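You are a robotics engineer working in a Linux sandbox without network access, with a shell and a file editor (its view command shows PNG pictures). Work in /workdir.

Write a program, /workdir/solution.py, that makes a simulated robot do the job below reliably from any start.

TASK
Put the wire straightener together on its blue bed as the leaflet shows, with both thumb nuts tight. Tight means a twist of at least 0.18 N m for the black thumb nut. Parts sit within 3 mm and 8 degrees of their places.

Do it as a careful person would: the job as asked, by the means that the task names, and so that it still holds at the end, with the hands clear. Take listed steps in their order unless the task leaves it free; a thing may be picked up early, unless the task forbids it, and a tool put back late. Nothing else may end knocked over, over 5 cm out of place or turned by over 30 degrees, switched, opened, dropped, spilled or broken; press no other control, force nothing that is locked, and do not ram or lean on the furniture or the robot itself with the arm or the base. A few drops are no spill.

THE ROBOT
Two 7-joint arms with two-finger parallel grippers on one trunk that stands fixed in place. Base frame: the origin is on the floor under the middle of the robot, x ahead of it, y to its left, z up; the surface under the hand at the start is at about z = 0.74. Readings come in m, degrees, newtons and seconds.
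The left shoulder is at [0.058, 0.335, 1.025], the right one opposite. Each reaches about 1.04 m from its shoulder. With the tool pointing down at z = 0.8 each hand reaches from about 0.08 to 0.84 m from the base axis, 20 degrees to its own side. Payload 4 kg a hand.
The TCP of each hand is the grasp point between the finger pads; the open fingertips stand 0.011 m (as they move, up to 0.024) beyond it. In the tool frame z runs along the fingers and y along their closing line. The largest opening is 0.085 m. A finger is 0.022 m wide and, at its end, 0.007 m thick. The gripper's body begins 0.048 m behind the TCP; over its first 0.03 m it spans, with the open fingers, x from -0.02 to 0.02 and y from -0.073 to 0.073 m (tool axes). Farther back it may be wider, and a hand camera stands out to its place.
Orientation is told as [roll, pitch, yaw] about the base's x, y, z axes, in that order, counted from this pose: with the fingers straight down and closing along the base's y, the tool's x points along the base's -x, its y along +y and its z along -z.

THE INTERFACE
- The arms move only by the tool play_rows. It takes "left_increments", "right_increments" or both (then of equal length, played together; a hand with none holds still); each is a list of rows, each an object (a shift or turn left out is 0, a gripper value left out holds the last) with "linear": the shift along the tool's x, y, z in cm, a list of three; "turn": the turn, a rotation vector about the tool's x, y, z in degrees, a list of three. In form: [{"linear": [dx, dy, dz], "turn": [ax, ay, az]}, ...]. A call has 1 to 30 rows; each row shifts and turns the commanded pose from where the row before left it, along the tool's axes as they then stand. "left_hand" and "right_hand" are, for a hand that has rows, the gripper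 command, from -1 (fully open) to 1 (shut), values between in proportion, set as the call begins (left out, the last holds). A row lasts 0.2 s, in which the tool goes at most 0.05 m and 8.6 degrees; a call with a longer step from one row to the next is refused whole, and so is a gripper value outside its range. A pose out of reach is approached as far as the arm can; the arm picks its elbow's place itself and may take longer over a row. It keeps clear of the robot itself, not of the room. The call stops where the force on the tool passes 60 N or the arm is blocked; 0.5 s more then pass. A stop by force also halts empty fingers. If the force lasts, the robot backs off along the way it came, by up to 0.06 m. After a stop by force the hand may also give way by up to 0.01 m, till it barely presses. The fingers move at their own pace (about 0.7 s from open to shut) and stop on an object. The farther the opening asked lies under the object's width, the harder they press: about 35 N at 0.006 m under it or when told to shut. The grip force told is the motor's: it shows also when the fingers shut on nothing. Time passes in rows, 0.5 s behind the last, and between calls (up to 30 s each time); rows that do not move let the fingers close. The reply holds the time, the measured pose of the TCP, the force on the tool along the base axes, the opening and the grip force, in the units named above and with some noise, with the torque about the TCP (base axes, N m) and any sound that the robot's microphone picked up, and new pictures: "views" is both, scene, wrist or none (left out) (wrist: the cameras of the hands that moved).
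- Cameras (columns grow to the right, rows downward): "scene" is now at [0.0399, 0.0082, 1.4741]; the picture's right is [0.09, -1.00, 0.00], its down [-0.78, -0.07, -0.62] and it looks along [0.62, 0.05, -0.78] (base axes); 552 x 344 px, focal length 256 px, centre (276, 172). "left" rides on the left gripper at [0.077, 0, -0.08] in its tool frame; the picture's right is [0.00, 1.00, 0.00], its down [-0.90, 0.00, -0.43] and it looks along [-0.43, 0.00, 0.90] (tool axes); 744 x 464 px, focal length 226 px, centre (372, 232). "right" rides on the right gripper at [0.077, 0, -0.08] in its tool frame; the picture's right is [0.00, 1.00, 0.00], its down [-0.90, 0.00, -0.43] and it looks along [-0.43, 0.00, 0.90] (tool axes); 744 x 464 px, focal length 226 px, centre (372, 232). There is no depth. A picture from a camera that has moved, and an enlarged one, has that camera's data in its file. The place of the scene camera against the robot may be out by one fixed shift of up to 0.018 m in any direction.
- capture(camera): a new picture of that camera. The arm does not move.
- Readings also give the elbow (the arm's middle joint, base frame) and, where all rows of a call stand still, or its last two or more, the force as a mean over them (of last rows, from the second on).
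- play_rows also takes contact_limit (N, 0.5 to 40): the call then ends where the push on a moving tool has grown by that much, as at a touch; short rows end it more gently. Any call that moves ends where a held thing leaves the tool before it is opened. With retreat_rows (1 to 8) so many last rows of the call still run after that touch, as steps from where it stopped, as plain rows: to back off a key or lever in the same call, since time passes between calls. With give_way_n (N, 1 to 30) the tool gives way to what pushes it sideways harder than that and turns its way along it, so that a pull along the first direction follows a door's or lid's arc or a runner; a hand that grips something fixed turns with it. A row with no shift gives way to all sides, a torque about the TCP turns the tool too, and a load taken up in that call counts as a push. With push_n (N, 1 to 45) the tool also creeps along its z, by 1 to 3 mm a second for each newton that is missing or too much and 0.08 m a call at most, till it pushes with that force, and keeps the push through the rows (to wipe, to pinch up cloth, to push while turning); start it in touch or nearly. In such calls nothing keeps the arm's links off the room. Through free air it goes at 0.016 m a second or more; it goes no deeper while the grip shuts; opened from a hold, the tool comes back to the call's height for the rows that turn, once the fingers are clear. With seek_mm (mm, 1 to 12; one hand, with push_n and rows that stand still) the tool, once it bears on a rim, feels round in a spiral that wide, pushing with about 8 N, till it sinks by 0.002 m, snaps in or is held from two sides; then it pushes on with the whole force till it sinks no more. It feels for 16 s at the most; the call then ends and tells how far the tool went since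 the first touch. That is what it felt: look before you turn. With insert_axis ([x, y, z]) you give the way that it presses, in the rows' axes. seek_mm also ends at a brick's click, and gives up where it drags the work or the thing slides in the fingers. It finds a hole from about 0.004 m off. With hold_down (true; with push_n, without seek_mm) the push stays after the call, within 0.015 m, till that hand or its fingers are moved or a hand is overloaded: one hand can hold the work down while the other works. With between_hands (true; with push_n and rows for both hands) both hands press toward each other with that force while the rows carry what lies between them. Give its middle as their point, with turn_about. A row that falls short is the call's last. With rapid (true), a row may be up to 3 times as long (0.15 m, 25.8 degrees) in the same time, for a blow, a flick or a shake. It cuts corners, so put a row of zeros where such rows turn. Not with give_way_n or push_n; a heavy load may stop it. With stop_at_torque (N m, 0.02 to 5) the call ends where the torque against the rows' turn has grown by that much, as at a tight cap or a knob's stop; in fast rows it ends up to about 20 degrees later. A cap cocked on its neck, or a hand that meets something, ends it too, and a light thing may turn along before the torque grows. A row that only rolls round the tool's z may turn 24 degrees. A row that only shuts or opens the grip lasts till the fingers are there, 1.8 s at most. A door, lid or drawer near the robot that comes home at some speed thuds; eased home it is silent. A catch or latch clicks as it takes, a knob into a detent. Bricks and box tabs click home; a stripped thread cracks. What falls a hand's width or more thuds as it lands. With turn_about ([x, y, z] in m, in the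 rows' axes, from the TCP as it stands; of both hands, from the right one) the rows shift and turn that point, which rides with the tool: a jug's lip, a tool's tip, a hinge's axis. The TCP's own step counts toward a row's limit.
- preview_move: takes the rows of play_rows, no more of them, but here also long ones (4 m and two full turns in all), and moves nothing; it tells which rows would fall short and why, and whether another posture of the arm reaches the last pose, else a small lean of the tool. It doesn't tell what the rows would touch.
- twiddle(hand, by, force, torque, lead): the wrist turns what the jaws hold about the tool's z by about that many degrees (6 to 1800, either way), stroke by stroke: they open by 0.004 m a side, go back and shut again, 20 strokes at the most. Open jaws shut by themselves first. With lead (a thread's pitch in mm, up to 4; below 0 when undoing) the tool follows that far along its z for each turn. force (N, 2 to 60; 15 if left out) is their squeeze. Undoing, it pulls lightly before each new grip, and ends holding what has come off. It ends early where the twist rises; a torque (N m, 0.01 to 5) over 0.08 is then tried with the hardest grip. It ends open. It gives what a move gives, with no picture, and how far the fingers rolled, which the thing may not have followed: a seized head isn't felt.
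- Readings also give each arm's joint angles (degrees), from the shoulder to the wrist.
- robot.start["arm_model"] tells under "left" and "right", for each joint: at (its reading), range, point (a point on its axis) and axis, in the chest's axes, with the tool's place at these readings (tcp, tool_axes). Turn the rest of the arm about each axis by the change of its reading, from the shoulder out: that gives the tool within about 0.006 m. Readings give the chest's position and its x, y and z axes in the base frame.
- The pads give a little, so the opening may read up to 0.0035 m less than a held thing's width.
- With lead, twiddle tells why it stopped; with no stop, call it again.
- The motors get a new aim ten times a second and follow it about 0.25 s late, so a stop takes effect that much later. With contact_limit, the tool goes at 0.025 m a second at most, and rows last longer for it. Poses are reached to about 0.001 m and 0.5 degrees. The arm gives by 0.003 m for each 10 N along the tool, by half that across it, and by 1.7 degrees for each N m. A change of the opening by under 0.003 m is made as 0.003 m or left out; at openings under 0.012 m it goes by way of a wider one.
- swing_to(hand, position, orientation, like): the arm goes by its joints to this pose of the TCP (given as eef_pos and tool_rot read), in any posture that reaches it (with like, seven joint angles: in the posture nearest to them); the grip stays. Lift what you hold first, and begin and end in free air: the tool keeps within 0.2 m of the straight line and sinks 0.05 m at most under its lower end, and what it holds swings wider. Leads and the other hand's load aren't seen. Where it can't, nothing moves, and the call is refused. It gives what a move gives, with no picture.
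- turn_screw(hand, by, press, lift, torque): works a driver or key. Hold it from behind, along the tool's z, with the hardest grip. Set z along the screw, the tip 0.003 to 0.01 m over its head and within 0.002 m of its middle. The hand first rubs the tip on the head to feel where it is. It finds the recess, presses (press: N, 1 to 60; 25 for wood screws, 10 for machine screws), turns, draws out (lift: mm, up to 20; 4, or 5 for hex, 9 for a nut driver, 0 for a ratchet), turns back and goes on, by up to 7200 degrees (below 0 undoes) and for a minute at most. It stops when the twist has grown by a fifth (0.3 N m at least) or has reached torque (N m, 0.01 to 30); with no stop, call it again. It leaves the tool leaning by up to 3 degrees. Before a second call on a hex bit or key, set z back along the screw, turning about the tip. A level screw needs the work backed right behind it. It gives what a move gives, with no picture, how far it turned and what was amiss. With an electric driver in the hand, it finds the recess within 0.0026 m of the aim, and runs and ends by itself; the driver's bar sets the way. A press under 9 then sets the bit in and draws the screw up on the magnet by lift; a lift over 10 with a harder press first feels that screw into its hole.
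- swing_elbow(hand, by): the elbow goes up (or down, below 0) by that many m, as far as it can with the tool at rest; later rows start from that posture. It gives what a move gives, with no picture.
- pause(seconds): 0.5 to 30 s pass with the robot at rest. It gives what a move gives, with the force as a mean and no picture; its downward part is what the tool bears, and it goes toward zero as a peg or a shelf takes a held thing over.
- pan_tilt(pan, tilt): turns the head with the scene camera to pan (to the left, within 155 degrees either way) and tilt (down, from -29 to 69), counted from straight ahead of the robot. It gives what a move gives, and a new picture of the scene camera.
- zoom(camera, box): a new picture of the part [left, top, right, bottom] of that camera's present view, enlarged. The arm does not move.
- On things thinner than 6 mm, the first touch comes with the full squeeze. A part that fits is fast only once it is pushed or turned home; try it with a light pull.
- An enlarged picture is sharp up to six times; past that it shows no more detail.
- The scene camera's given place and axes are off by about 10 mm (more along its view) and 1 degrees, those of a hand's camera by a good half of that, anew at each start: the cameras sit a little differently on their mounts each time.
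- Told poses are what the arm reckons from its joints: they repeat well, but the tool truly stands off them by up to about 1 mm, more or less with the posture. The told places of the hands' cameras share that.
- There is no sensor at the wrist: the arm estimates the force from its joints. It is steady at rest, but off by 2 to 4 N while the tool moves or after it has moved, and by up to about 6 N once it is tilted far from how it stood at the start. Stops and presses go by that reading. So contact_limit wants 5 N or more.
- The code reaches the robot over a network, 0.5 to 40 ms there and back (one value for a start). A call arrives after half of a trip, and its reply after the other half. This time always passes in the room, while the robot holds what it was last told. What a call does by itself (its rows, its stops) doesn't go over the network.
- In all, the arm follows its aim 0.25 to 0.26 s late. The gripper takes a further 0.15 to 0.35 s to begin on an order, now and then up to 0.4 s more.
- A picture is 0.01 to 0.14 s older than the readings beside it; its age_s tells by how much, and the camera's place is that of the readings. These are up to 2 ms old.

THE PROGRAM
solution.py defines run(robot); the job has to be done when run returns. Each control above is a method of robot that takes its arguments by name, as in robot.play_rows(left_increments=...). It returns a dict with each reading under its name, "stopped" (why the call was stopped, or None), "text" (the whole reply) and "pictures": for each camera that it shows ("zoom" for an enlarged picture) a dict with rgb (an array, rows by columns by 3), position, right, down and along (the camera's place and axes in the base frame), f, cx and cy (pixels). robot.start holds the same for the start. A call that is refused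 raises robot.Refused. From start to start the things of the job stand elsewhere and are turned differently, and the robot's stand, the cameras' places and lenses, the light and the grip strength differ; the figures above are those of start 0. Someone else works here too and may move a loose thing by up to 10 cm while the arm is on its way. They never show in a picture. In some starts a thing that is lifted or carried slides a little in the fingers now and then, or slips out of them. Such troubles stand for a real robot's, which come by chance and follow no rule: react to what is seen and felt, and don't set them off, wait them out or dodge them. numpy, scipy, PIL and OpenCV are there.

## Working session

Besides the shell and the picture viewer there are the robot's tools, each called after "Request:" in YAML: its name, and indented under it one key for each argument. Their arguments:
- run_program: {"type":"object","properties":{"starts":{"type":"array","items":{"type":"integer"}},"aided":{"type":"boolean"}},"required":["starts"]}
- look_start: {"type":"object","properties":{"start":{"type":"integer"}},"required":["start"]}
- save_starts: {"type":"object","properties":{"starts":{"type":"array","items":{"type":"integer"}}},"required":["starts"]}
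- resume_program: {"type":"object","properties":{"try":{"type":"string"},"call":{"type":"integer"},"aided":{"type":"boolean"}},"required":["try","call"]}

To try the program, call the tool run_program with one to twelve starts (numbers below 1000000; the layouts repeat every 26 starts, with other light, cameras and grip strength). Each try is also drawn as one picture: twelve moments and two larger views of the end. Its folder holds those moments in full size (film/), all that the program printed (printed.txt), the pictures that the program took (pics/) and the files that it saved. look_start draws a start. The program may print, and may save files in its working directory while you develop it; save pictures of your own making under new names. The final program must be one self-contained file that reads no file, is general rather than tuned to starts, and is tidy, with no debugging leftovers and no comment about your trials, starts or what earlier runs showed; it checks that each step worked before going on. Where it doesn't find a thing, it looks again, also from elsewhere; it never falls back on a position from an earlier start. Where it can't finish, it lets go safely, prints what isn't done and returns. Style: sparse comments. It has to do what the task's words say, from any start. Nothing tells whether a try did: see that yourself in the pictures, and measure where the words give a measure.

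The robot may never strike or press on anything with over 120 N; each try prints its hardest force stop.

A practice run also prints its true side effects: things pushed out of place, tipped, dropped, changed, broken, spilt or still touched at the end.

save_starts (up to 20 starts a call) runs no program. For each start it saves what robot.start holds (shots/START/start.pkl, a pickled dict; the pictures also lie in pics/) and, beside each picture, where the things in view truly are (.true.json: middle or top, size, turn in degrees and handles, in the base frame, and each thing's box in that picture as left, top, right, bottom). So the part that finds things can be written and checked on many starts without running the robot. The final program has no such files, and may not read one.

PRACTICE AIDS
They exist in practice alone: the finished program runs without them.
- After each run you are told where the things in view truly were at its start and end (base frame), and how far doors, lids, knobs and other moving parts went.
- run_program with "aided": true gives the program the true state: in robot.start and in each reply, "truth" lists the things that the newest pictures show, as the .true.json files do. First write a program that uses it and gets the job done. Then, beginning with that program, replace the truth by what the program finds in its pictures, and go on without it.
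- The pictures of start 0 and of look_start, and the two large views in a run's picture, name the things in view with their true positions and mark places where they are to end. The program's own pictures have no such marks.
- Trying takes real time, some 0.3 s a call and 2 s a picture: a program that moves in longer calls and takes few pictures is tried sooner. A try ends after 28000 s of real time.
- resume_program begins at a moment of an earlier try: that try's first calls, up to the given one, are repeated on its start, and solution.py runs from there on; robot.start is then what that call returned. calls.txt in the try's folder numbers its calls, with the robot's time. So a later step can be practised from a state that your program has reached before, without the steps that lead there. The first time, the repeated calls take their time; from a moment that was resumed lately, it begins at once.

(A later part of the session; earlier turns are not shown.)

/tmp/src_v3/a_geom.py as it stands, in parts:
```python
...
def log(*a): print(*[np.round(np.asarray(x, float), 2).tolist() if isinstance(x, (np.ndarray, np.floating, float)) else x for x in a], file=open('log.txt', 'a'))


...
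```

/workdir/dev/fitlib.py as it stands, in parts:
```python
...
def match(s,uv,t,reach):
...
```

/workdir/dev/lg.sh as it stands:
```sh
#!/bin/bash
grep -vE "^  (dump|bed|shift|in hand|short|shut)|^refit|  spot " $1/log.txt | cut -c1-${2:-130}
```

```bash
cd /workdir && for n in 3 4 6; do echo == $n; dev/lg.sh runs/024_start$n 140 | grep -v "  seated" ; done
```

```text
== 3
cal right 6 [655.4, 60.67, 775.27]
cal left 6 [655.53, 59.3, 773.53]
survey 170.9 []
block (-22.6, -25, 0) t 170.9 at [563.0, 56.0, 768.0] right cost 0.87 True lean 0.0 0.0
  SLID? 0.86 0.91
  NO ROOM True 0.0
  down [0.83, 0.39, 1.67] None
block (-22.6, -25, 0) t 216.9 at [417.0, 1.0, 750.0] left cost 0.86 True lean 0.0 0.0
block (-22.6, 25, 0) t 246.1 at [582.0, 291.0, 768.0] left cost 2.02 True lean 0.0 0.0
bar (-45.2, 0, 0) t 270.2 at [772.0, 93.0, 769.0] right cost 2.15 True lean 29.0 30.0
  SEEK [-2.0, -1.23, -0.98] [2.9, 4.6, 6.7] None
spacer (17, -50, 0) t 325.3 at [751.0, 234.0, 761.0] left cost 0.96 True lean 0.0 0.0
spacer (17, 0, 0) t 359.8 at [685.0, 321.0, 761.0] left cost 0.7 True lean 0.0 0.0
spacer (17, 50, 0) t 389.1 at [765.0, 342.0, 761.0] left cost 0.84 True lean 0.0 0.0
  SLID? 0.76 0.9
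roller (17, -50, 10) t 418.4 at [764.0, 164.0, 763.0] left cost 0.9 True lean 9.0 9.0
roller (17, 0, 10) t 449.7 at [746.0, 437.0, 763.0] left cost 0.22 True lean 0.0 0.0
roller (17, 50, 10) t 480.1 at [639.0, 456.0, 763.0] left cost 0.21 True lean 0.0 0.0
roller (-16.4, -25, 10) t 511.0 at [827.0, 335.0, 754.0] left cost 16.53 False lean 20.0 20.0
  SLID? 0.71 0.76
  down [-0.35, -0.06, -0.44] None
roller (-16.4, -25, 10) t 548.7 at [423.0, 0.0, 753.0] left cost 9.4 False lean 38.0 51.0
  SLID? 0.67 0.79
  down [0.55, 0.03, 1.49] None
roller (-16.4, -25, 10) t 590.6 at [424.0, -84.0, 745.0] left cost 0.24 True lean 0.0 0.0
roller (-16.4, 25, 10) t 619.0 at [799.0, 455.0, 763.0] left cost 2.2 True lean 10.0 10.0
  SLID? 0.63 0.87
guide (0, -110, 0) t 645.8 at [562.0, -130.0, 771.0] right cost 0.06 True lean 0.0 0.0
  SLID? 0.66 0.72
  REVIEW []
guide (0, -110, 0) t 721.4 at [666.0, -113.0, 761.0] left cost 8.57 False lean 39.0 51.0
  down [0.05, -0.09, 0.35] None
  study 2 [425.0, 5.0, 745.0] guide 0.4 guide 0.5 1.06
  study 3 [425.0, 5.0, 745.0] guide 0.46 guide 0.47 0.07
guide (0, -110, 0) t 822.4 at [419.0, 0.0, 753.0] right cost 0.05 True lean 0.0 0.0
  SLID? 0.64 0.7
  SEEK [1.64, 0.55, -0.78] [1.6, -1.5, 6.9] None
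guide (0, 110, 0) t 875.5 at [572.0, 128.0, 771.0] left cost 0.06 True lean 0.0 0.0
  REVIEW []
plate (0, 0, 26.5) t 953.5 at [749.0, -229.0, 775.0] right cost 1.04 True lean 9.0 10.0
  SEEK [0.41, -2.7, 1.51] [-0.7, 2.7, -0.1] ght hand): it sank and bears again, or i
nut (-17, -81, 37.5) t 986.2 at [642.0, -369.0, 764.0] right cost 0.19 True lean 0.0 0.0
  SEEK [-1.74, 4.0, -0.71] [-0.2, 0.9, 7.5] None
tighten left 0.0 1041.3
  GO left None [-0.69, -0.15, -1.89] 0.24 [36.0, 61.1, 16.5, 40.2, -14.8, 80.2, 14.8]
  nut height 0.77 6.3
  twiddle None 870.0 6 [0.01, 0.01, -0.89] [1.4, 0.7, -0.6] 149.6 None 1121.2
  nut height 0.77 4.24
  twiddle None 880.0 6 [0.13, 0.08, -0.74] [0.6, 1.1, 0.8] 157.5 None 1195.5
  nut height 0.77 1.58
  twiddle the twist at the wrist rose to the torque asked for 430.0 5 [-0.29, 0.93, -0.48] [0.6, 0.0, 1.0] 32.5 None 1249.6
  firm None 300.0 5 None 1287.8
  nut height 0.76 0.35
nut (17, 81, 37.5) t 1295.0 at [650.0, -238.0, 764.0] right cost 1.45 True lean 19.0 20.0
  SEEK [-0.82, -1.52, 1.02] [0.7, 0.1, 0.8] ght hand): it sank and bears again, or i
tighten left 0.0 1338.1
  nut height 0.85 5.58
  twiddle None 890.0 6 [0.21, 0.29, -2.5] [0.9, -1.5, 0.8] 157.6 None 1413.9
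  nut height 0.86 3.1
  twiddle None 890.0 6 [1.02, -0.01, -1.21] [2.5, 0.9, 0.9] 156.3 None 1489.0
  nut height 0.85 0.56
  twiddle the twist at the wrist rose to the torque asked for 414.0 5 [0.38, 0.37, -0.17] [2.1, 3.0, -1.3] 12.0 None 1542.8
  firm None 300.0 6 None 1586.8
  nut height 0.84 -0.45
  REVIEW []
END 1640.7 131 pending 0
== 4
cal right 6 [604.11, 9.95, 775.39]
cal left 6 [605.3, 10.15, 774.91]
  study 2 [685.0, -224.0, 785.0] spacer 0.27 spacer 0.21 90.0
  study 3 [685.0, -224.0, 785.0] spacer 0.19 spacer 0.15 90.0
  study 2 [677.0, -202.0, 767.0] spacer 0.24 spacer 0.24 90.01
  study 3 [677.0, -202.0, 767.0] spacer 0.16 spacer 0.17 98.26
  study 2 [770.0, 260.0, 746.0] spacer 0.42 spacer 0.48 90.02
  study 3 [770.0, 260.0, 746.0] spacer 0.37 spacer 0.45 87.99
survey 251.6 []
block (-22.6, -25, 0) t 251.6 at [529.0, 209.0, 770.0] left cost 0.82 True lean 0.0 0.0
block (-22.6, 25, 0) t 301.2 at [529.0, 274.0, 770.0] left cost 0.83 True lean 0.0 0.0
bar (-45.2, 0, 0) t 322.4 at [764.0, -97.0, 770.0] right cost 6.23 True lean 20.0 20.0
  SLID? 0.52 0.94
spacer (17, -50, 0) t 352.2 at [724.0, -106.0, 762.0] right cost 0.66 True lean 0.0 0.0
spacer (17, 0, 0) t 378.0 at [769.0, 260.0, 748.0] left cost 25.32 False lean 7.0 10.0
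  down [0.72, -0.6, 0.28] None
spacer (17, 0, 0) t 421.9 at [496.0, -17.0, 765.0] right cost 9.81 True lean 59.0 29.0
spacer (17, 50, 0) t 458.5 at [570.0, 267.0, 762.0] left cost 0.83 True lean 0.0 0.0
  SLID? 0.86 0.91
roller (17, -50, 10) t 490.0 at [715.0, 100.0, 764.0] left cost 0.2 True lean 0.0 0.0
roller (17, 0, 10) t 523.2 at [745.0, 230.0, 764.0] left cost 0.2 True lean 0.0 0.0
roller (17, 50, 10) t 551.6 at [732.0, 383.0, 764.0] left cost 0.2 True lean 0.0 0.0
roller (-16.4, -25, 10) t 583.4 at [679.0, 229.0, 764.0] left cost 0.21 True lean 0.0 0.0
roller (-16.4, 25, 10) t 611.6 at [655.0, 374.0, 764.0] left cost 1.25 True lean 0.0 0.0
guide (0, -110, 0) t 640.2 at [474.0, -223.0, 772.0] right cost 0.05 True lean 0.0 0.0
guide (0, 110, 0) t 682.1 at [437.0, -66.0, 754.0] left cost 1.08 True lean 10.0 10.0
  SLID? 0.62 0.87
  SEEK [-0.01, 0.48, 0.31] [0.0, 0.9, 4.9] None
  REVIEW []
plate (0, 0, 26.5) t 771.0 at [698.0, -281.0, 775.0] right cost 0.28 True lean 0.0 0.0
nut (-17, -81, 37.5) t 808.4 at [689.0, -411.0, 765.0] right cost 0.19 True lean 0.0 0.0
tighten right 0.0 841.7
  nut height 0.72 6.51
  twiddle None 920.0 6 [0.32, 0.58, -2.03] [0.1, 0.1, -1.1] -165.5 None 914.6
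  nut height 0.78 3.97
  twiddle None 920.0 6 [0.54, 0.74, -1.18] [0.0, 1.0, -1.0] -164.6 None 990.7
  nut height 0.83 1.44
  twiddle the twist at the wrist rose to the torque asked for 341.0 5 [0.46, 0.59, -0.86] [0.6, 1.7, 0.1] -126.1 None 1043.6
  firm None 300.0 3 None 1078.9
  nut height 0.79 0.68
nut (17, 81, 37.5) t 1085.0 at [639.0, -300.0, 765.0] right cost 0.42 True lean 0.0 0.0
  SEEK [-2.01, 0.79, -0.56] [0.5, 5.4, 6.3] None
tighten left 0.0 1132.8
  nut height 0.82 6.01
  twiddle None 890.0 6 [0.24, -0.47, -1.88] [-0.1, 0.7, -0.6] 165.4 None 1208.6
  nut height 0.76 3.59
  twiddle None 890.0 6 [-0.11, 0.12, -0.56] [-0.6, 0.9, -0.9] 164.7 None 1283.8
  nut height 0.72 1.05
  twiddle None 500.0 8 [-0.79, -0.03, -0.42] [-0.3, 0.0, -0.7] 67.9 None 1360.8
  nut height 0.76 0.09
  twiddle None 295.0 7 [0.43, -0.43, -0.35] [0.4, 0.5, -2.1] -8.8 None 1431.7
  firm it turns too hard, or the strokes slip, at about 0.39 N m 190.0 4 None 1462.0
  nut height 0.75 -0.0
  REVIEW []
END 1518.7 115 pending 0
== 6
cal right 6 [604.53, -39.4, 775.4]
cal left 6 [604.78, -40.8, 774.39]
  blank [601.0, -164.0, 764.0]
  study 2 [777.0, -317.0, 746.0] nut 0.27 nut 0.49 59.01
  study 3 [777.0, -317.0, 746.0] nut 0.28 nut 0.47 54.95
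survey 214.0 []
block (-22.6, -25, 0) t 214.0 at [518.0, 100.0, 769.0] left cost 0.84 True lean 0.0 0.0
block (-22.6, 25, 0) t 266.3 at [534.0, 262.0, 769.0] left cost 0.84 True lean 0.0 0.0
bar (-45.2, 0, 0) t 287.4 at [726.0, -117.0, 769.0] right cost 0.09 True lean 0.0 0.0
  SLID? 0.67 0.85
  NO ROOM True 0.0
  down [-0.21, -0.96, 4.15] stopped in row 7 (right hand):
bar (-45.2, 0, 0) t 325.5 at [347.0, -3.0, 751.0] left cost 0.06 True lean 0.0 0.0
spacer (17, -50, 0) t 353.3 at [740.0, 17.0, 761.0] left cost 1.74 True lean 10.0 9.0
  GO left None [-0.78, 1.47, -1.23] 0.24 [19.1, 68.5, -22.0, 31.7, 20.7, 72.0, -0.7]
spacer (17, 0, 0) t 382.5 at [665.0, 272.0, 762.0] left cost 0.6 True lean 0.0 0.0
spacer (17, 50, 0) t 412.1 at [675.0, 386.0, 761.0] left cost 0.84 True lean 0.0 0.0
  SEEK [-0.64, 1.54, -0.29] [0.0, 0.3, 0.4] ft hand): it sank and bears again, or is
roller (17, -50, 10) t 450.5 at [717.0, -56.0, 763.0] right cost 0.51 True lean 0.0 0.0
roller (17, 0, 10) t 486.4 at [650.0, 203.0, 764.0] left cost 0.2 True lean 0.0 0.0
roller (17, 50, 10) t 525.6 at [602.0, 351.0, 763.0] left cost 0.22 True lean 0.0 0.0
roller (-16.4, -25, 10) t 554.5 at [570.0, 132.0, 764.0] left cost 0.2 True lean 0.0 0.0
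roller (-16.4, 25, 10) t 580.5 at [750.0, 285.0, 763.0] left cost 1.01 True lean 0.0 0.0
guide (0, -110, 0) t 608.6 at [497.0, -140.0, 771.0] right cost 0.05 True lean 0.0 0.0
  SLID? 0.69 0.77
  NO ROOM True 0.0
  down [-0.42, 0.3, 4.31] stopped in row 7 (right hand):
guide (0, -110, 0) t 650.8 at [405.0, -98.0, 744.0] left cost 9.34 False lean 38.0 51.0
  GO left None [5.06, -43.89, 53.19] 97.88 [-5.2, 46.9, -47.2, 118.8, 176.5, -8.1, 174.0]
  down [0.32, -0.14, 1.76] stopped in row 7 (left hand): 
guide (0, -110, 0) t 719.5 at [372.0, -1.0, 753.0] right cost 0.05 True lean 0.0 0.0
  UNTANGLE left [5.1, 13.0, 39.7, 103.9, 171.0, -66.1, -42.4]
  -> [-44.7, 13.0, -20.8, 102.6, 4.8, 65.1, 122.5]
  SLID? 0.64 0.8
  SEEK [3.66, 1.26, 2.8] [0.6, -1.6, -0.9] ght hand): it sank and bears again, or i
  BLOCKED
  NO ROOM True 0.0
  down [0.85, -0.38, 4.09] stopped in row 7 (right hand):
guide (0, -110, 0) t 778.9 at [488.0, -60.0, 771.0] right cost 0.38 True lean 0.0 0.0
  SLID? 0.69 0.74
  SEEK [0.68, 0.76, 1.73] [1.4, 0.1, 0.6] ght hand): it sank and bears again, or i
guide (0, 110, 0) t 812.2 at [479.0, 1.0, 771.0] left cost 0.05 True lean 0.0 0.0
  SLID? 0.71 0.77
  REVIEW ['guide']
  study 2 [599.0, 69.0, 782.0] guide 0.31 guide 0.7 50.04
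guide (0, 110, 0) t 907.6 at [599.0, 68.0, 792.0] left cost 1.25 True lean 40.0 10.0
  SEEK [4.69, 2.26, 3.91] [1.5, 0.3, 0.9] ft hand): it sank and bears again, or is
  BLOCKED
  SEEK [3.73, 1.18, 3.12] [-0.4, 1.6, 0.0] ft hand): it sank and bears again, or is
  BLOCKED
  SEEK [3.47, 1.51, 3.14] [1.7, 1.3, -0.9] ft hand): it sank and bears again, or is
  BLOCKED
  SLID? 0.61 0.87
  down [-0.79, -0.25, 2.26] stopped in row 7 (left hand): 
  GO right None [-0.71, -0.05, -1.96] 0.11 [17.0, 34.7, -32.7, 103.3, 56.4, 41.8, 35.8]
  REVIEW []
guide (0, 110, 0) t 1007.2 at [495.0, -1.0, 771.0] left cost 0.05 True lean 0.0 0.0
  REVIEW []
plate (0, 0, 26.5) t 1073.8 at [698.0, -330.0, 775.0] right cost 0.28 True lean 0.0 0.0
nut (-17, -81, 37.5) t 1106.5 at [626.0, -425.0, 765.0] right cost 0.19 True lean 0.0 0.0
  SEEK [-0.29, 2.12, 0.47] [-0.2, 5.7, 6.0] None
tighten right 0.0 1163.3
  nut height 0.79 7.25
  twiddle None 930.0 6 [0.25, -0.04, -1.81] [-0.6, -1.9, -0.4] -167.8 None 1236.4
  nut height 0.81 4.53
  twiddle None 930.0 6 [-0.32, -0.08, -0.9] [0.1, -1.8, -2.7] -166.9 None 1313.9
  nut height 0.79 2.17
  twiddle the twist at the wrist rose to the torque asked for 326.0 4 [0.43, -0.37, -0.63] [0.6, -1.6, -0.9] -65.4 None 1357.9
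  firm the twist at the wrist rose to the torque asked for 17.0 2 None 1371.0
  nut height 0.82 1.19
nut (17, 81, 37.5) t 1378.0 at [775.0, -300.0, 752.0] right cost 16.53 False lean 15.0 20.0
  down [1.01, 0.59, 1.01] stopped in row 7 (right hand):
nut (17, 81, 37.5) t 1410.4 at [375.0, 0.0, 751.0] left cost 9.23 False lean 38.0 50.0
  down [0.46, 0.02, 0.65] None
nut (17, 81, 37.5) t 1456.2 at [497.0, -1.0, 765.0] left cost 0.19 True lean 0.0 0.0
  SEEK [0.07, 1.7, -0.82] [-0.5, 0.8, -0.2] ft hand): it sank and bears again, or is
tighten right 0.0 1496.3
  nut height 0.77 5.81
  twiddle None 890.0 6 [0.86, 1.3, -0.4] [0.7, -2.4, -1.0] -154.9 None 1573.9
  nut height 0.79 3.4
  twiddle None 900.0 6 [0.48, 0.48, -2.29] [0.5, -1.5, -1.2] -163.3 None 1648.8
  nut height 0.77 0.7
  twiddle the twist at the wrist rose to the torque asked for 373.0 5 [1.37, 0.57, -0.59] [1.4, -1.5, -1.7] -23.5 None 1701.5
  firm the twist at the wrist rose to the torque asked for 2.0 2 None 1713.7
  nut height 0.76 -0.22
  REVIEW []
END 1754.9 161 pending 0
```

```bash
cd /workdir && grep -vE "^  (dump|shift)|^refit|  spot " runs/024_start6/log.txt | cut -c1-130 | sed -n '7,32p;75,175p'
```

```text
block (-22.6, -25, 0) t 214.0 at [518.0, 100.0, 769.0] left cost 0.84 True lean 0.0 0.0
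  shut [1.13, 0.33, -0.63] 20.1 20 [-0.6, 1.0, -2.2] 42.7
  in hand 0.85 [-0.79, 0.01, -0.26] [0.14, 0.74, 0.26]
  bed 0.86 [-0.05, 0.15, 0.07]
  short [0.46, -0.2, -0.13] [1.1, 2.0, -0.2] gap 6.0 None
  bed 0.87 [-0.19, -0.27, 0.04]
  seated block 0.9 0.67 [0.09, -0.27, -0.13] [-0.13, -0.6, 0.32]
block (-22.6, 25, 0) t 266.3 at [534.0, 262.0, 769.0] left cost 0.84 True lean 0.0 0.0
  shut [-0.48, 0.04, -0.63] 20.1 20 [0.8, 1.4, 0.2] 43.2
  in hand 0.87 [0.19, -0.01, -0.3] [0.12, 1.0, 0.29]
  bed 0.84 [-0.12, -0.29, -0.05]
  short [0.38, 0.16, -0.2] [-0.8, 1.7, 1.2] gap 6.0 None
  bed 0.84 [-0.3, -0.08, 0.07]
  seated block 0.89 0.66 [0.08, -0.37, -0.17] [0.08, -0.55, -0.09]
bar (-45.2, 0, 0) t 287.4 at [726.0, -117.0, 769.0] right cost 0.09 True lean 0.0 0.0
  shut [0.38, 0.14, 0.33] 6.8 7 [-0.5, -1.1, -0.9] 42.6
  SLID? 0.67 0.85
  in hand 0.85 [2.39, 0.15, -4.51] [0.02, -0.48, 0.36]
  bed 0.63 [0.43, 0.64, 0.04]
  NO ROOM True 0.0
  in hand 0.77 [-0.2, 0.09, 0.23] [-0.15, 0.13, -0.01]
  down [-0.21, -0.96, 4.15] stopped in row 7 (right hand):
bar (-45.2, 0, 0) t 325.5 at [347.0, -3.0, 751.0] left cost 0.06 True lean 0.0 0.0
  shut [0.54, 0.07, -0.13] 6.8 7 [-0.1, 0.9, -0.9] 42.8
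  in hand 0.72 [0.32, 0.01, -1.53] [0.26, 0.47, 0.06]
  bed 0.75 [-0.11, 0.06, -0.02]
  in hand 0.81 [-0.46, -0.09, -0.05] [0.02, -0.23, 0.0]
  bed 0.75 [-0.18, -0.01, -0.06]
  short [0.41, 0.03, -0.18] [-0.1, 0.9, 1.0] gap 6.0 None
  bed 0.82 [0.03, 0.08, -0.06]
  seated roller 0.74 1.0 [0.19, -0.4, -0.13] [0.19, -0.32, 0.0]
roller (-16.4, -25, 10) t 554.5 at [570.0, 132.0, 764.0] left cost 0.2 True lean 0.0 0.0
  shut [0.42, 0.21, 0.05] 32.0 32 [0.1, 0.6, 0.8] 43.0
  in hand 0.88 [-0.52, 0.01, -0.33] [0.3, -0.02, -0.0]
  bed 0.84 [0.02, -0.01, -0.0]
  short [0.31, -0.54, 0.39] [2.4, 2.4, 0.8] gap 6.0 None
  bed 0.85 [0.07, -0.07, -0.01]
  seated roller 0.86 1.0 [0.05, -0.63, 0.36] [0.04, 0.7, -0.01]
roller (-16.4, 25, 10) t 580.5 at [750.0, 285.0, 763.0] left cost 1.01 True lean 0.0 0.0
  shut [-0.53, 0.03, -0.12] 31.6 32 [-0.1, 1.6, -0.5] 42.6
  in hand 0.89 [0.36, -0.01, -0.17] [-0.03, -0.2, -0.0]
  bed 0.84 [-0.06, 0.13, -0.04]
  short [0.2, 0.33, 0.29] [-0.8, 2.7, 2.0] gap 3.5 None
  bed 0.84 [-0.19, -0.08, 0.03]
  seated roller 0.87 1.0 [0.32, 0.24, 0.43] [-0.07, 0.74, 0.0]
guide (0, -110, 0) t 608.6 at [497.0, -140.0, 771.0] right cost 0.05 True lean 0.0 0.0
  shut [-0.7, 0.1, -1.11] 12.1 12 [0.1, -0.9, -1.8] 42.6
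  SLID? 0.69 0.77
  in hand 0.77 [-1.42, 0.27, 0.93] [-0.52, 29.14, 0.34]
  bed 0.55 [-0.96, 1.25, -0.0]
  NO ROOM True 0.0
  in hand 0.86 [-0.18, 0.09, -0.1] [0.34, 0.1, -0.08]
  down [-0.42, 0.3, 4.31] stopped in row 7 (right hand):
guide (0, -110, 0) t 650.8 at [405.0, -98.0, 744.0] left cost 9.34 False lean 38.0 51.0
  shut [-0.28, -0.23, -0.35] 20.1 20 [2.1, 1.3, -2.5] 43.1
  GO left None [5.06, -43.89, 53.19] 97.88 [-5.2, 46.9, -47.2, 118.8, 176.5, -8.1, 174.0]
  in hand 0.9 [0.85, -0.06, -1.46] [-0.04, 0.73, 0.16]
  down [0.32, -0.14, 1.76] stopped in row 7 (left hand): 
guide (0, -110, 0) t 719.5 at [372.0, -1.0, 753.0] right cost 0.05 True lean 0.0 0.0
  UNTANGLE left [5.1, 13.0, 39.7, 103.9, 171.0, -66.1, -42.4]
  -> [-44.7, 13.0, -20.8, 102.6, 4.8, 65.1, 122.5]
  shut [0.67, -0.24, -0.05] 12.1 12 [0.5, -0.3, -1.7] 42.9
  SLID? 0.64 0.8
  in hand 0.8 [1.46, 0.06, -2.6] [0.68, 4.9, 2.89]
  bed 0.48 [-0.81, -0.06, 0.0]
  short [0.36, 0.26, 10.4] [-0.4, -1.4, -2.1] gap 2.3 ght hand): the force on the tool changed
  SEEK [3.66, 1.26, 2.8] [0.6, -1.6, -0.9] ght hand): it sank and bears again, or i
  BLOCKED
  in hand 0.75 [0.1, -0.15, -0.19] [0.42, -0.19, 0.73]
  bed 0.6 [-0.97, 1.51, 0.01]
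  NO ROOM True 0.0
  in hand 0.81 [-0.51, 0.01, -0.83] [0.07, -2.09, 0.12]
  down [0.85, -0.38, 4.09] stopped in row 7 (right hand):
guide (0, -110, 0) t 778.9 at [488.0, -60.0, 771.0] right cost 0.38 True lean 0.0 0.0
  shut [0.73, 0.37, -0.56] 12.1 12 [-0.1, 0.3, -1.9] 43.0
  SLID? 0.69 0.74
  in hand 0.74 [2.67, 0.07, -1.82] [-0.45, 2.42, -0.12]
  bed 0.5 [-0.77, -0.17, 0.01]
  short [-0.12, 0.36, 10.43] [0.1, 0.4, 0.4] gap 2.3 ght hand): the force on the tool changed
  SEEK [0.68, 0.76, 1.73] [1.4, 0.1, 0.6] ght hand): it sank and bears again, or i
  bed 0.7 [-0.33, 1.6, 0.02]
  seated guide 0.66 0.0 [0.18, -0.18, 0.09] [-0.06, -0.34, 0.98]
  bed 0.86 [0.29, -0.28, -0.01]
  seated guide 0.79 0.37 [0.04, -0.3, 0.24] [-0.66, -0.16, -0.14]
guide (0, 110, 0) t 812.2 at [479.0, 1.0, 771.0] left cost 0.05 True lean 0.0 0.0
  shut [-0.18, 0.1, 0.22] 12.1 12 [-0.1, 0.6, 1.4] 43.1
  SLID? 0.71 0.77
  in hand 0.77 [0.12, -0.0, 11.86] [0.16, -29.63, -0.15]
  bed 0.84 [-0.34, 0.09, 0.01]
  short [0.31, -0.31, -1.12] [0.0, 1.7, -0.8] gap 6.0 None
  bed 0.75 [-0.21, 0.04, 0.02]
  seated guide 0.67 0.0 [1.79, -0.46, 0.03] [-0.07, -0.02, 0.47]
  bed 0.64 [-0.2, -0.1, 0.01]
  seated guide 0.22 0.0 [4.88, -13.23, 0.09] [0.3, 0.32, 0.22]
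  bed 0.79 [-0.13, 0.23, -0.01]
  seated guide 0.28 0.0 [1.18, -1.66, 0.05] [-0.02, -0.19, -0.81]
  bed 0.75 [-0.13, -0.22, -0.02]
  seated bar 0.77 1.0 [0.55, -0.52, 0.05] [-0.06, -1.12, -0.6]
  bed 0.72 [0.33, 0.04, -0.02]
  seated roller 0.64 1.0 [0.33, -0.53, -0.1] [-0.34, -0.71, -0.0]
  bed 0.68 [-0.05, -0.06, -0.04]
  seated roller 0.66 1.0 [0.32, -0.33, -0.11] [-0.06, -0.54, -0.0]
  bed 0.76 [0.2, 0.04, -0.01]
  seated roller 0.65 1.0 [0.38, -0.46, -0.09] [-0.19, -0.88, -0.0]
  bed 0.77 [0.44, -0.56, -0.0]
  seated roller 0.67 1.0 [0.04, -0.68, -0.01] [-0.18, -0.56, -0.0]
  bed 0.75 [0.22, -0.27, -0.05]
  seated roller 0.66 1.0 [0.32, 0.23, 0.0] [-0.3, -0.62, -0.0]
  bed 0.89 [0.73, -0.65, 0.03]
  seated guide 0.81 0.52 [0.01, -0.54, 0.3] [-1.62, -0.57, 0.55]
  bed 0.69 [-0.0, 0.43, -0.06]
  seated guide 0.27 0.0 [9.75, -10.28, 0.0] [-0.03, 0.03, -0.06]
  bed 0.8 [-0.21, 0.21, -0.0]
  seated guide 0.27 0.0 [0.72, -3.69, -0.04] [0.93, -0.1, 0.14]
  bed 0.76 [-0.52, -0.4, -0.02]
  seated guide 0.39 0.0 [10.91, 8.9, 0.0] [2.28, -0.39, 0.37]
  REVIEW ['guide']
  study 2 [599.0, 69.0, 782.0] guide 0.31 guide 0.7 50.04
guide (0, 110, 0) t 907.6 at [599.0, 68.0, 792.0] left cost 1.25 True lean 40.0 10.0
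  shut [0.54, 0.19, -0.21] 12.4 12 [1.9, 2.6, -1.1] 43.0
  in hand 0.76 [-0.09, -0.03, 1.15] [2.08, 2.53, 0.72]
  bed 0.84 [-0.17, 0.02, 0.01]
  short [0.59, -0.34, 12.31] [1.1, 1.7, -1.4] gap 6.0 ft hand): the force on the tool changed 
  SEEK [4.69, 2.26, 3.91] [1.5, 0.3, 0.9] ft hand): it sank and bears again, or is
  BLOCKED
  in hand 0.83 [-0.64, -0.1, 0.64] [0.36, -0.27, 0.57]
  bed 0.82 [-0.01, 0.2, 0.01]
```

```bash
cd /workdir && for r in runs/017_start{0,5,12} runs/024_start{3,4,6,11}; do echo == $r; awk '/^[a-z]+ \(/{k=$1" "$(NF-6)} /SLID/{s=$2" "$3} /in hand/{ gsub(/[\[\],]/," "); m=($4*$4+$5*$5+$6*$6)^.5; a=($7*$7+$8*$8+$9*$9)^.5; if(m>2||a>4) print k,"|",s,"|",$0; s=""}' $r/log.txt; done; ls runs/024_start6/pics | head -5; ls runs/024_start6/pics | wc -l; cat dev/mont.py
```

```text
== runs/017_start0
spacer left |  |   in hand 0.9  0.57  -0.1  -0.74   -0.85  -4.82  -0.07 
guide left | 0.9 0.93 |   in hand 0.93  1.59  -0.33  -1.84   -0.01  -1.71  0.04 
== runs/017_start5
== runs/017_start12
roller left |  |   in hand 0.7  -0.56  -0.52  -0.83   0.55  -5.06  0.14 
roller left |  |   in hand 0.75  -0.9  -0.5  -0.46   1.51  -3.86  0.33 
== runs/024_start3
block right | 0.86 0.91 |   in hand 0.91  0.83  0.54  -1.87   -0.64  0.8  0.35 
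spacer left | 0.76 0.9 |   in hand 0.9  2.9  0.03  -1.02   -0.06  -0.68  -0.0 
guide right | 0.66 0.72 |   in hand 0.72  0.17  0.1  10.62   0.65  -32.87  0.31 
guide right | 0.64 0.7 |   in hand 0.7  0.06  0.35  2.08   -1.32  11.82  0.81 
== runs/024_start4
spacer left | 0.86 0.91 |   in hand 0.91  2.2  -0.43  -0.89   1.43  0.4  -0.01 
== runs/024_start6
bar right | 0.67 0.85 |   in hand 0.85  2.39  0.15  -4.51   0.02  -0.48  0.36 
guide right | 0.69 0.77 |   in hand 0.77  -1.42  0.27  0.93   -0.52  29.14  0.34 
guide right | 0.64 0.8 |   in hand 0.8  1.46  0.06  -2.6   0.68  4.9  2.89 
guide right | 0.69 0.74 |   in hand 0.74  2.67  0.07  -1.82   -0.45  2.42  -0.12 
guide left | 0.71 0.77 |   in hand 0.77  0.12  -0.0  11.86   0.16  -29.63  -0.15 
guide left | 0.61 0.87 |   in hand 0.87  -2.07  0.12  0.43   -0.45  -8.96  -0.71 
== runs/024_start11
block left | 0.35 0.55 |   in hand 0.55  -6.66  -0.14  8.71   -0.6  -28.82  0.48 
block right | 0.71 0.86 |   in hand 0.86  -0.58  0.05  1.8   0.84  -4.47  0.09 
roller left | 0.64 0.7 |   in hand 0.7  0.35  0.03  -0.04   0.81  -7.76  1.15 
000_left.json
000_left.png
000_right.json
000_right.png
000_scene.json
328
import sys
from PIL import Image, ImageDraw
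def mont(files,out,cols=2,scale=1.0,rot=0):
    ims=[Image.open(f).convert('RGB') for f in files]
    w=int(max(i.width for i in ims)*scale);h=int(max(i.height for i in ims)*scale)
    W=Image.new('RGB',(w*cols,h*((len(ims)+cols-1)//cols)))
    for k,(im,f) in enumerate(zip(ims,files)):
        if rot: im=im.rotate(rot)
        im=im.resize((int(im.width*scale),int(im.height*scale)),Image.LANCZOS)
        ImageDraw.Draw(im).text((3,3),f.split('/')[-1],fill=(255,255,0))
        W.paste(im,(w*(k%cols),h*(k//cols)))
    W.save(out)
if __name__=='__main__':
    mont(sys.argv[5:],sys.argv[1],int(sys.argv[2]),float(sys.argv[3]),int(sys.argv[4]))
```

```bash
cd /workdir && ls runs/024_start6/pics | sed -n '150,175p' | tr '\n' ' '; grep -E "zoom|capture" runs/024_start6/calls.txt | awk '$2>600 && $2<860' | tr '\n' ';'; cat runs/024_start6/pics/$(ls runs/024_start6/pics | grep json | sed -n 80p)
```

```text
278_zoom.png 283_zoom.json 283_zoom.png 285_zoom.json 285_zoom.png 290_zoom.json 290_zoom.png 296_zoom.json 296_zoom.png 298_zoom.json 298_zoom.png 302_zoom.json 302_zoom.png 307_zoom.json 307_zoom.png 316_zoom.json 316_zoom.png 320_zoom.json 320_zoom.png 327_zoom.json 327_zoom.png 333_zoom.json 333_zoom.png 339_zoom.json 339_zoom.png 341_zoom.json 240 600.2 s zoom;245 605.8 s zoom;247 608.6 s zoom;251 631.8 s zoom;257 641.1 s zoom;259 646.0 s zoom;263 650.8 s zoom;267 691.3 s zoom;276 714.3 s zoom;280 719.5 s zoom;286 743.0 s zoom;292 754.8 s zoom;297 769.3 s zoom;299 773.9 s zoom;303 779.0 s zoom;306 783.5 s zoom;312 793.1 s zoom;318 801.9 s zoom;321 812.2 s zoom;324 820.2 s zoom;330 829.6 s zoom;335 836.4 s zoom;337 842.8 s zoom;340 852.5 s zoom;342 855.8 s zoom;344 858.1 s zoom;346 859.8 s zoom;{"position": [0.6102, 0.0011, 0.834], "right": [0.002, -1.0, -0.0086], "down":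 [-0.5774, -0.0082, 0.8164], "along": [-0.8164, 0.0034, -0.5773], "f": 1040.4, "cx": 362.8, "cy": 193.0, "age_s": 0.023}
```

```bash
cd /workdir/runs/024_start6/pics && ls *.png | tail -n +84 | head -30 | tr '\n' ' '; python3 /workdir/dev/mont.py /tmp/m.png 3 0.66 0 $(ls *.png | awk -F_ '$1>=300 && $1<=420' | head -18)
```

```text
320_zoom.png 327_zoom.png 333_zoom.png 339_zoom.png 341_zoom.png 345_zoom.png 348_zoom.png 354_zoom.png 360_zoom.png 364_zoom.png 367_zoom.png 373_zoom.png 378_zoom.png 380_zoom.png 383_zoom.png 386_zoom.png 388_zoom.png 390_zoom.png 392_zoom.png 394_zoom.png 396_zoom.png 399_zoom.png 401_zoom.png 404_zoom.png 406_zoom.png 409_left.png 410_zoom.png 413_zoom.png 415_zoom.png 418_zoom.png 
```

View /tmp/m.png

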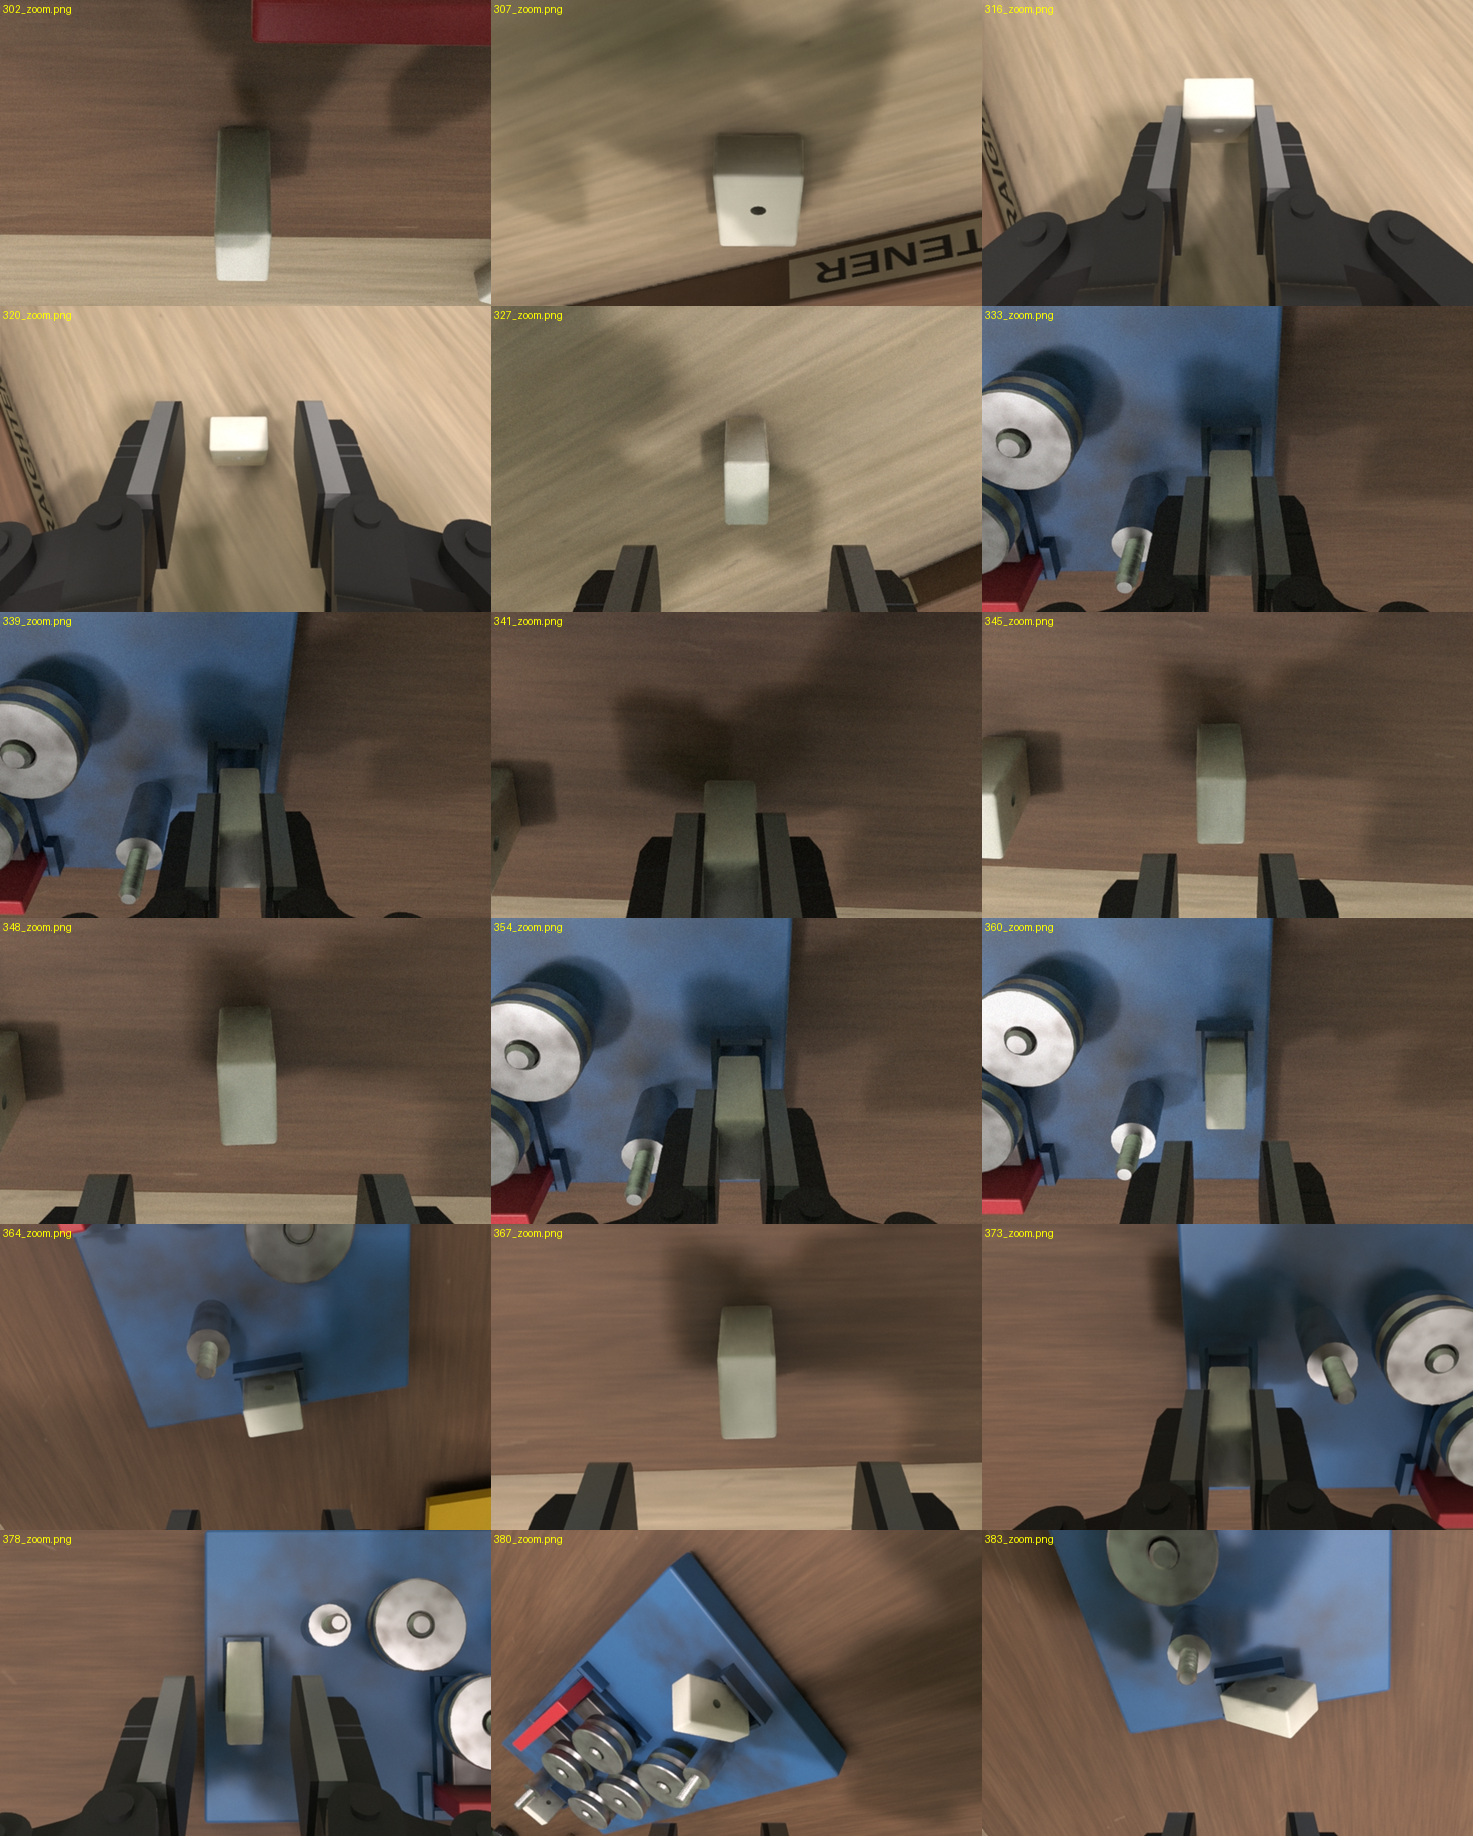

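```bash
cd /workdir && for r in runs/017_start{0,5,12} runs/024_start{3,4,6,11}; do echo == $r; awk '/^[a-z]+ \(/{k=$1" "$(NF-6)" "$NF} /in hand/{h=$0} /^  bed/{b=$0} /  short/{ t=$0; gsub(/[\[\],]/," "); if($4>1.8) {print k,"|",substr(h,10),"|",substr(b,6),"|",$2,$3,$4}} /SEEK/{print "      ",$2,$3,$4}' $r/log.txt; done
```

```text
== runs/017_start0
bar right 9.0 |  0.71 [-0.19, -0.19, -0.92] [-0.56, 0.9, -0.67] |  0.75 [2.22, -0.23, 1.12] [-0.08, 0.02, 0.09] | 0.81 1.4 9.43
       [-1.09, -0.6, -1.17]
roller left 0.0 |  0.89 [0.32, -0.31, 0.62] [0.22, -0.58, 0.0] |  0.85 [-0.34, 0.07, -0.25] [-0.12, 0.07, -0.05] | -1.16 -0.38 16.23
       [1.44, 0.52, -0.47]
guide right 0.0 |  0.84 [-0.95, -0.56, -0.36] [-1.22, 1.19, -0.61] |  0.86 [2.5, -0.36, 1.24] [-0.14, -0.18, 0.04] | 0.95 0.26 7.83
       [-2.25, 1.26, -1.07]
plate right 0.0 |  0.91 [0.09, -0.7, 0.34] [-0.24, -0.01, 0.07] |  0.9 [1.86, -0.15, 0.72] [-0.14, 0.06, 0.15] | 0.67 0.49 16.15
       [-0.53, -1.01, 0.25]
nut right 0.0 |  0.88 [-1.24, -0.7, 1.09] [0.3, -0.64, -0.01] |  0.85 [0.03, 0.41, -0.75] [-0.14, -0.03, 0.1] | -0.23 0.1 4.77
       [-1.23, 1.8, -0.33]
== runs/017_start5
bar left 0.0 |  0.82 [0.3, -0.01, -1.15] [-0.11, 0.29, -0.01] |  0.86 [-0.11, -0.19, -0.09] [-0.1, 0.15, 0.05] | 1.37 -0.21 5.52
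       [-0.83, -0.11, 0.62]
spacer left 0.0 |  0.91 [-0.55, -0.01, -0.28] [-0.04, -0.05, -0.0] |  0.93 [-0.09, 0.21, -0.07] [-0.04, -0.11, 0.09] | 0.2 -0.76 24.4
       [-1.1, 0.14, -0.0]
guide left 0.0 |  0.81 [-0.36, 0.04, 0.53] [0.16, 0.72, -0.29] |  0.89 [0.19, 0.61, 0.29] [0.04, -0.06, 0.06] | -0.27 0.16 6.96
       [-0.77, -0.44, -1.24]
plate right 0.0 |  0.72 [-0.35, -0.8, 1.01] [-0.47, 0.53, -0.02] |  0.66 [-1.34, -4.93, 0.3] [-0.07, 0.03, -0.02] | 0.34 -0.93 15.9
       [0.34, 1.07, -0.1]
nut right 0.0 |  0.9 [-0.27, -0.84, 0.51] [-0.44, -0.59, 0.0] |  0.83 [0.49, 0.12, -0.04] [-0.08, 0.01, -0.07] | 0.23 -0.69 3.86
       [-0.27, 1.81, -0.24]
== runs/017_start12
spacer left 9.0 |  0.87 [0.96, -0.57, 0.66] [0.13, -0.84, 0.03] |  0.93 [1.18, -1.58, -0.61] [-0.09, 0.0, -0.08] | -0.15 -0.93 26.13
       [-0.05, 2.17, -0.27]
spacer left 0.0 |  0.87 [0.44, -0.61, -0.63] [0.46, -0.89, 0.0] |  0.88 [-0.12, -0.11, -0.11] [-0.09, -0.01, -0.08] | 1.0 -0.85 26.03
       [0.0, 1.65, -0.37]
spacer left 0.0 |  0.84 [-1.41, -0.5, -0.5] [0.09, -0.41, 0.0] |  0.87 [0.15, -0.18, 0.42] [-0.09, -0.1, -0.07] | 2.02 -0.34 26.06
       [-1.18, 0.76, -0.34]
roller left 10.0 |  0.7 [-0.56, -0.52, -0.83] [0.55, -5.06, 0.14] |  0.77 [0.03, -0.17, -0.45] [-0.04, -0.13, -0.11] | 0.56 -0.28 16.19
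       [-0.04, 1.82, -0.41]
roller left 0.0 |  0.89 [-0.63, -0.57, -0.68] [0.2, -0.39, -0.0] |  0.88 [0.2, -0.07, 0.18] [-0.14, -0.05, -0.16] | 0.3 0.51 14.64
       [-3.2, 1.11, 0.54]
guide left 0.0 |  0.66 [-1.1, -0.18, 0.66] [0.27, -0.34, -0.0] |  0.83 [0.5, -2.18, -0.28] [-0.05, -0.06, -0.05] | 0.34 0.25 6.97
       [-1.16, 0.45, -1.03]
plate right 0.0 |  0.86 [-0.5, 0.34, 0.73] [-0.65, 0.18, -0.03] |  0.69 [0.16, -2.67, 1.66] [-0.12, 0.04, 0.05] | -0.17 0.53 16.35
       [1.03, 2.63, 0.15]
nut right 0.0 |  0.82 [-0.28, 0.32, 0.64] [0.0, -0.68, -0.0] |  0.82 [0.27, 0.87, -0.55] [-0.13, 0.0, 0.06] | 0.44 0.34 2.94
       [-0.36, -0.26, -1.46]
== runs/024_start3
bar right 30.0 |  0.87 [-0.25, 0.32, 0.32] [-1.27, -0.36, -0.87] |  0.57 [0.88, 1.08, 0.04] | 0.1 0.57 3.62
       [-2.0, -1.23, -0.98]
guide right 0.0 |  0.7 [0.06, 0.35, 2.08] [-1.32, 11.82, 0.81] |  0.44 [-0.95, 0.89, 0.01] | -0.46 -0.35 4.82
       [1.64, 0.55, -0.78]
plate right 10.0 |  0.89 [-1.29, 0.43, 0.5] [-0.62, 0.22, -0.0] |  0.7 [0.42, 1.98, 0.02] | 1.41 0.2 17.81
       [0.41, -2.7, 1.51]
nut right 0.0 |  0.86 [-0.8, 0.28, -0.92] [-0.46, -0.42, 0.0] |  0.5 [0.44, -0.98, 0.01] | 0.96 0.5 5.49
       [-1.74, 4.0, -0.71]
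nut right 20.0 |  0.81 [0.76, 0.46, -0.59] [0.26, -0.23, 0.09] |  0.6 [0.54, 0.83, 0.01] | 0.28 0.18 5.52
       [-0.82, -1.52, 1.02]
== runs/024_start4
guide left 10.0 |  0.87 [0.72, -0.27, 1.67] [-0.0, -0.25, -0.12] |  0.67 [-0.53, -0.76, 0.04] | 0.09 0.08 8.01
       [-0.01, 0.48, 0.31]
nut right 0.0 |  0.79 [0.49, -0.42, 0.04] [-0.94, -0.58, -0.0] |  0.69 [0.85, -0.3, 0.0] | 0.59 -0.01 4.84
       [-2.01, 0.79, -0.56]
== runs/024_start6
spacer left 0.0 |  0.87 [-0.27, 0.02, -0.03] [0.23, -0.5, 0.0] |  0.76 [-0.2, -0.43, -0.04] | 0.26 0.64 24.01
       [-0.64, 1.54, -0.29]
guide right 0.0 |  0.8 [1.46, 0.06, -2.6] [0.68, 4.9, 2.89] |  0.48 [-0.81, -0.06, 0.0] | 0.36 0.26 10.4
       [3.66, 1.26, 2.8]
guide right 0.0 |  0.74 [2.67, 0.07, -1.82] [-0.45, 2.42, -0.12] |  0.5 [-0.77, -0.17, 0.01] | -0.12 0.36 10.43
       [0.68, 0.76, 1.73]
guide left 10.0 |  0.76 [-0.09, -0.03, 1.15] [2.08, 2.53, 0.72] |  0.84 [-0.17, 0.02, 0.01] | 0.59 -0.34 12.31
       [4.69, 2.26, 3.91]
guide left 10.0 |  0.83 [-0.64, -0.1, 0.64] [0.36, -0.27, 0.57] |  0.82 [-0.01, 0.2, 0.01] | 0.33 0.58 9.92
       [3.73, 1.18, 3.12]
guide left 10.0 |  0.78 [0.13, -0.14, -0.11] [0.46, 0.02, 0.14] |  0.83 [-0.01, 0.11, 0.01] | 0.87 1.31 10.04
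       [3.47, 1.51, 3.14]
plate right 0.0 |  0.83 [0.14, 0.15, 0.77] [-0.75, 0.34, -0.03] |  0.57 [0.1, 1.12, 0.02] | -0.37 -0.32 1.91
nut right 0.0 |  0.86 [0.4, 0.4, -0.12] [0.07, -0.56, 0.0] |  0.51 [0.09, -0.37, 0.02] | 0.11 -0.58 4.47
       [-0.29, 2.12, 0.47]
nut left 0.0 |  0.85 [-0.94, -0.09, 0.7] [-0.33, -0.31, 0.0] |  0.89 [0.06, 0.25, 0.01] | 0.67 -0.4 3.38
       [0.07, 1.7, -0.82]
== runs/024_start11
guide right 0.0 |  0.82 [-0.98, 0.19, -0.65] [-0.05, -1.89, 0.64] |  0.82 [0.87, -0.2, 0.01] | 0.68 0.37 9.93
       [-2.02, -0.03, 1.43]
```

```bash
cd /workdir && cat > /tmp/st.py <<'E'
import re,glob,numpy as np,collections
D=collections.defaultdict(list)
for r in glob.glob('runs/017_start*')+glob.glob('runs/024_start*'):
    k=None
    for l in open(r+'/log.txt'):
        m=re.match(r'([a-z]+) \(',l)
        if m: k=m.group(1)
        if l.startswith('  in hand'):
            D[k].append([float(x) for x in re.findall(r'-?\d+\.\d+',l)])
np.set_printoptions(precision=2,suppress=True,linewidth=150)
for k,v in D.items():
    v=np.array(v); ray=np.array([-.6,0,.8]); per=np.array([.8,0,.6])
    x=np.c_[v[:,0],v[:,1:4]@ray,v[:,1:4]@per,v[:,2],v[:,4:]]
    print(k,len(v),'med',np.median(x,0),'mad',1.48*np.median(np.abs(x-np.median(x,0)),0))
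E
python3 /tmp/st.py
```

```text
block 20 med [ 0.87 -0.34 -0.02 -0.04 -0.02  0.77  0.28] mad [0.01 0.41 0.58 0.16 0.23 0.39 0.29]
bar 9 med [ 0.78 -0.65 -0.45  0.09 -0.15  0.36 -0.01] mad [0.09 1.13 0.51 0.21 0.5  0.4  0.21]
spacer 24 med [ 0.89 -0.07  0.06 -0.08  0.1  -0.45  0.  ] mad [0.03 0.57 0.51 0.24 0.21 0.59 0.  ]
roller 41 med [ 0.85 -0.1  -0.04 -0.01  0.02 -0.23  0.  ] mad [0.04 0.51 0.61 0.38 0.27 0.25 0.  ]
guide 30 med [ 0.79  0.24 -0.    0.04 -0.01  0.17  0.13] mad [0.06 1.08 0.75 0.16 0.52 1.87 0.37]
plate 6 med [ 0.85  0.71  0.3  -0.14 -0.54  0.2  -0.01] mad [0.04 0.46 0.25 0.77 0.23 0.13 0.03]
nut 14 med [ 0.84 -0.12  0.19 -0.   -0.03 -0.57  0.  ] mad [0.05 0.47 0.24 0.53 0.55 0.27 0.  ]
```

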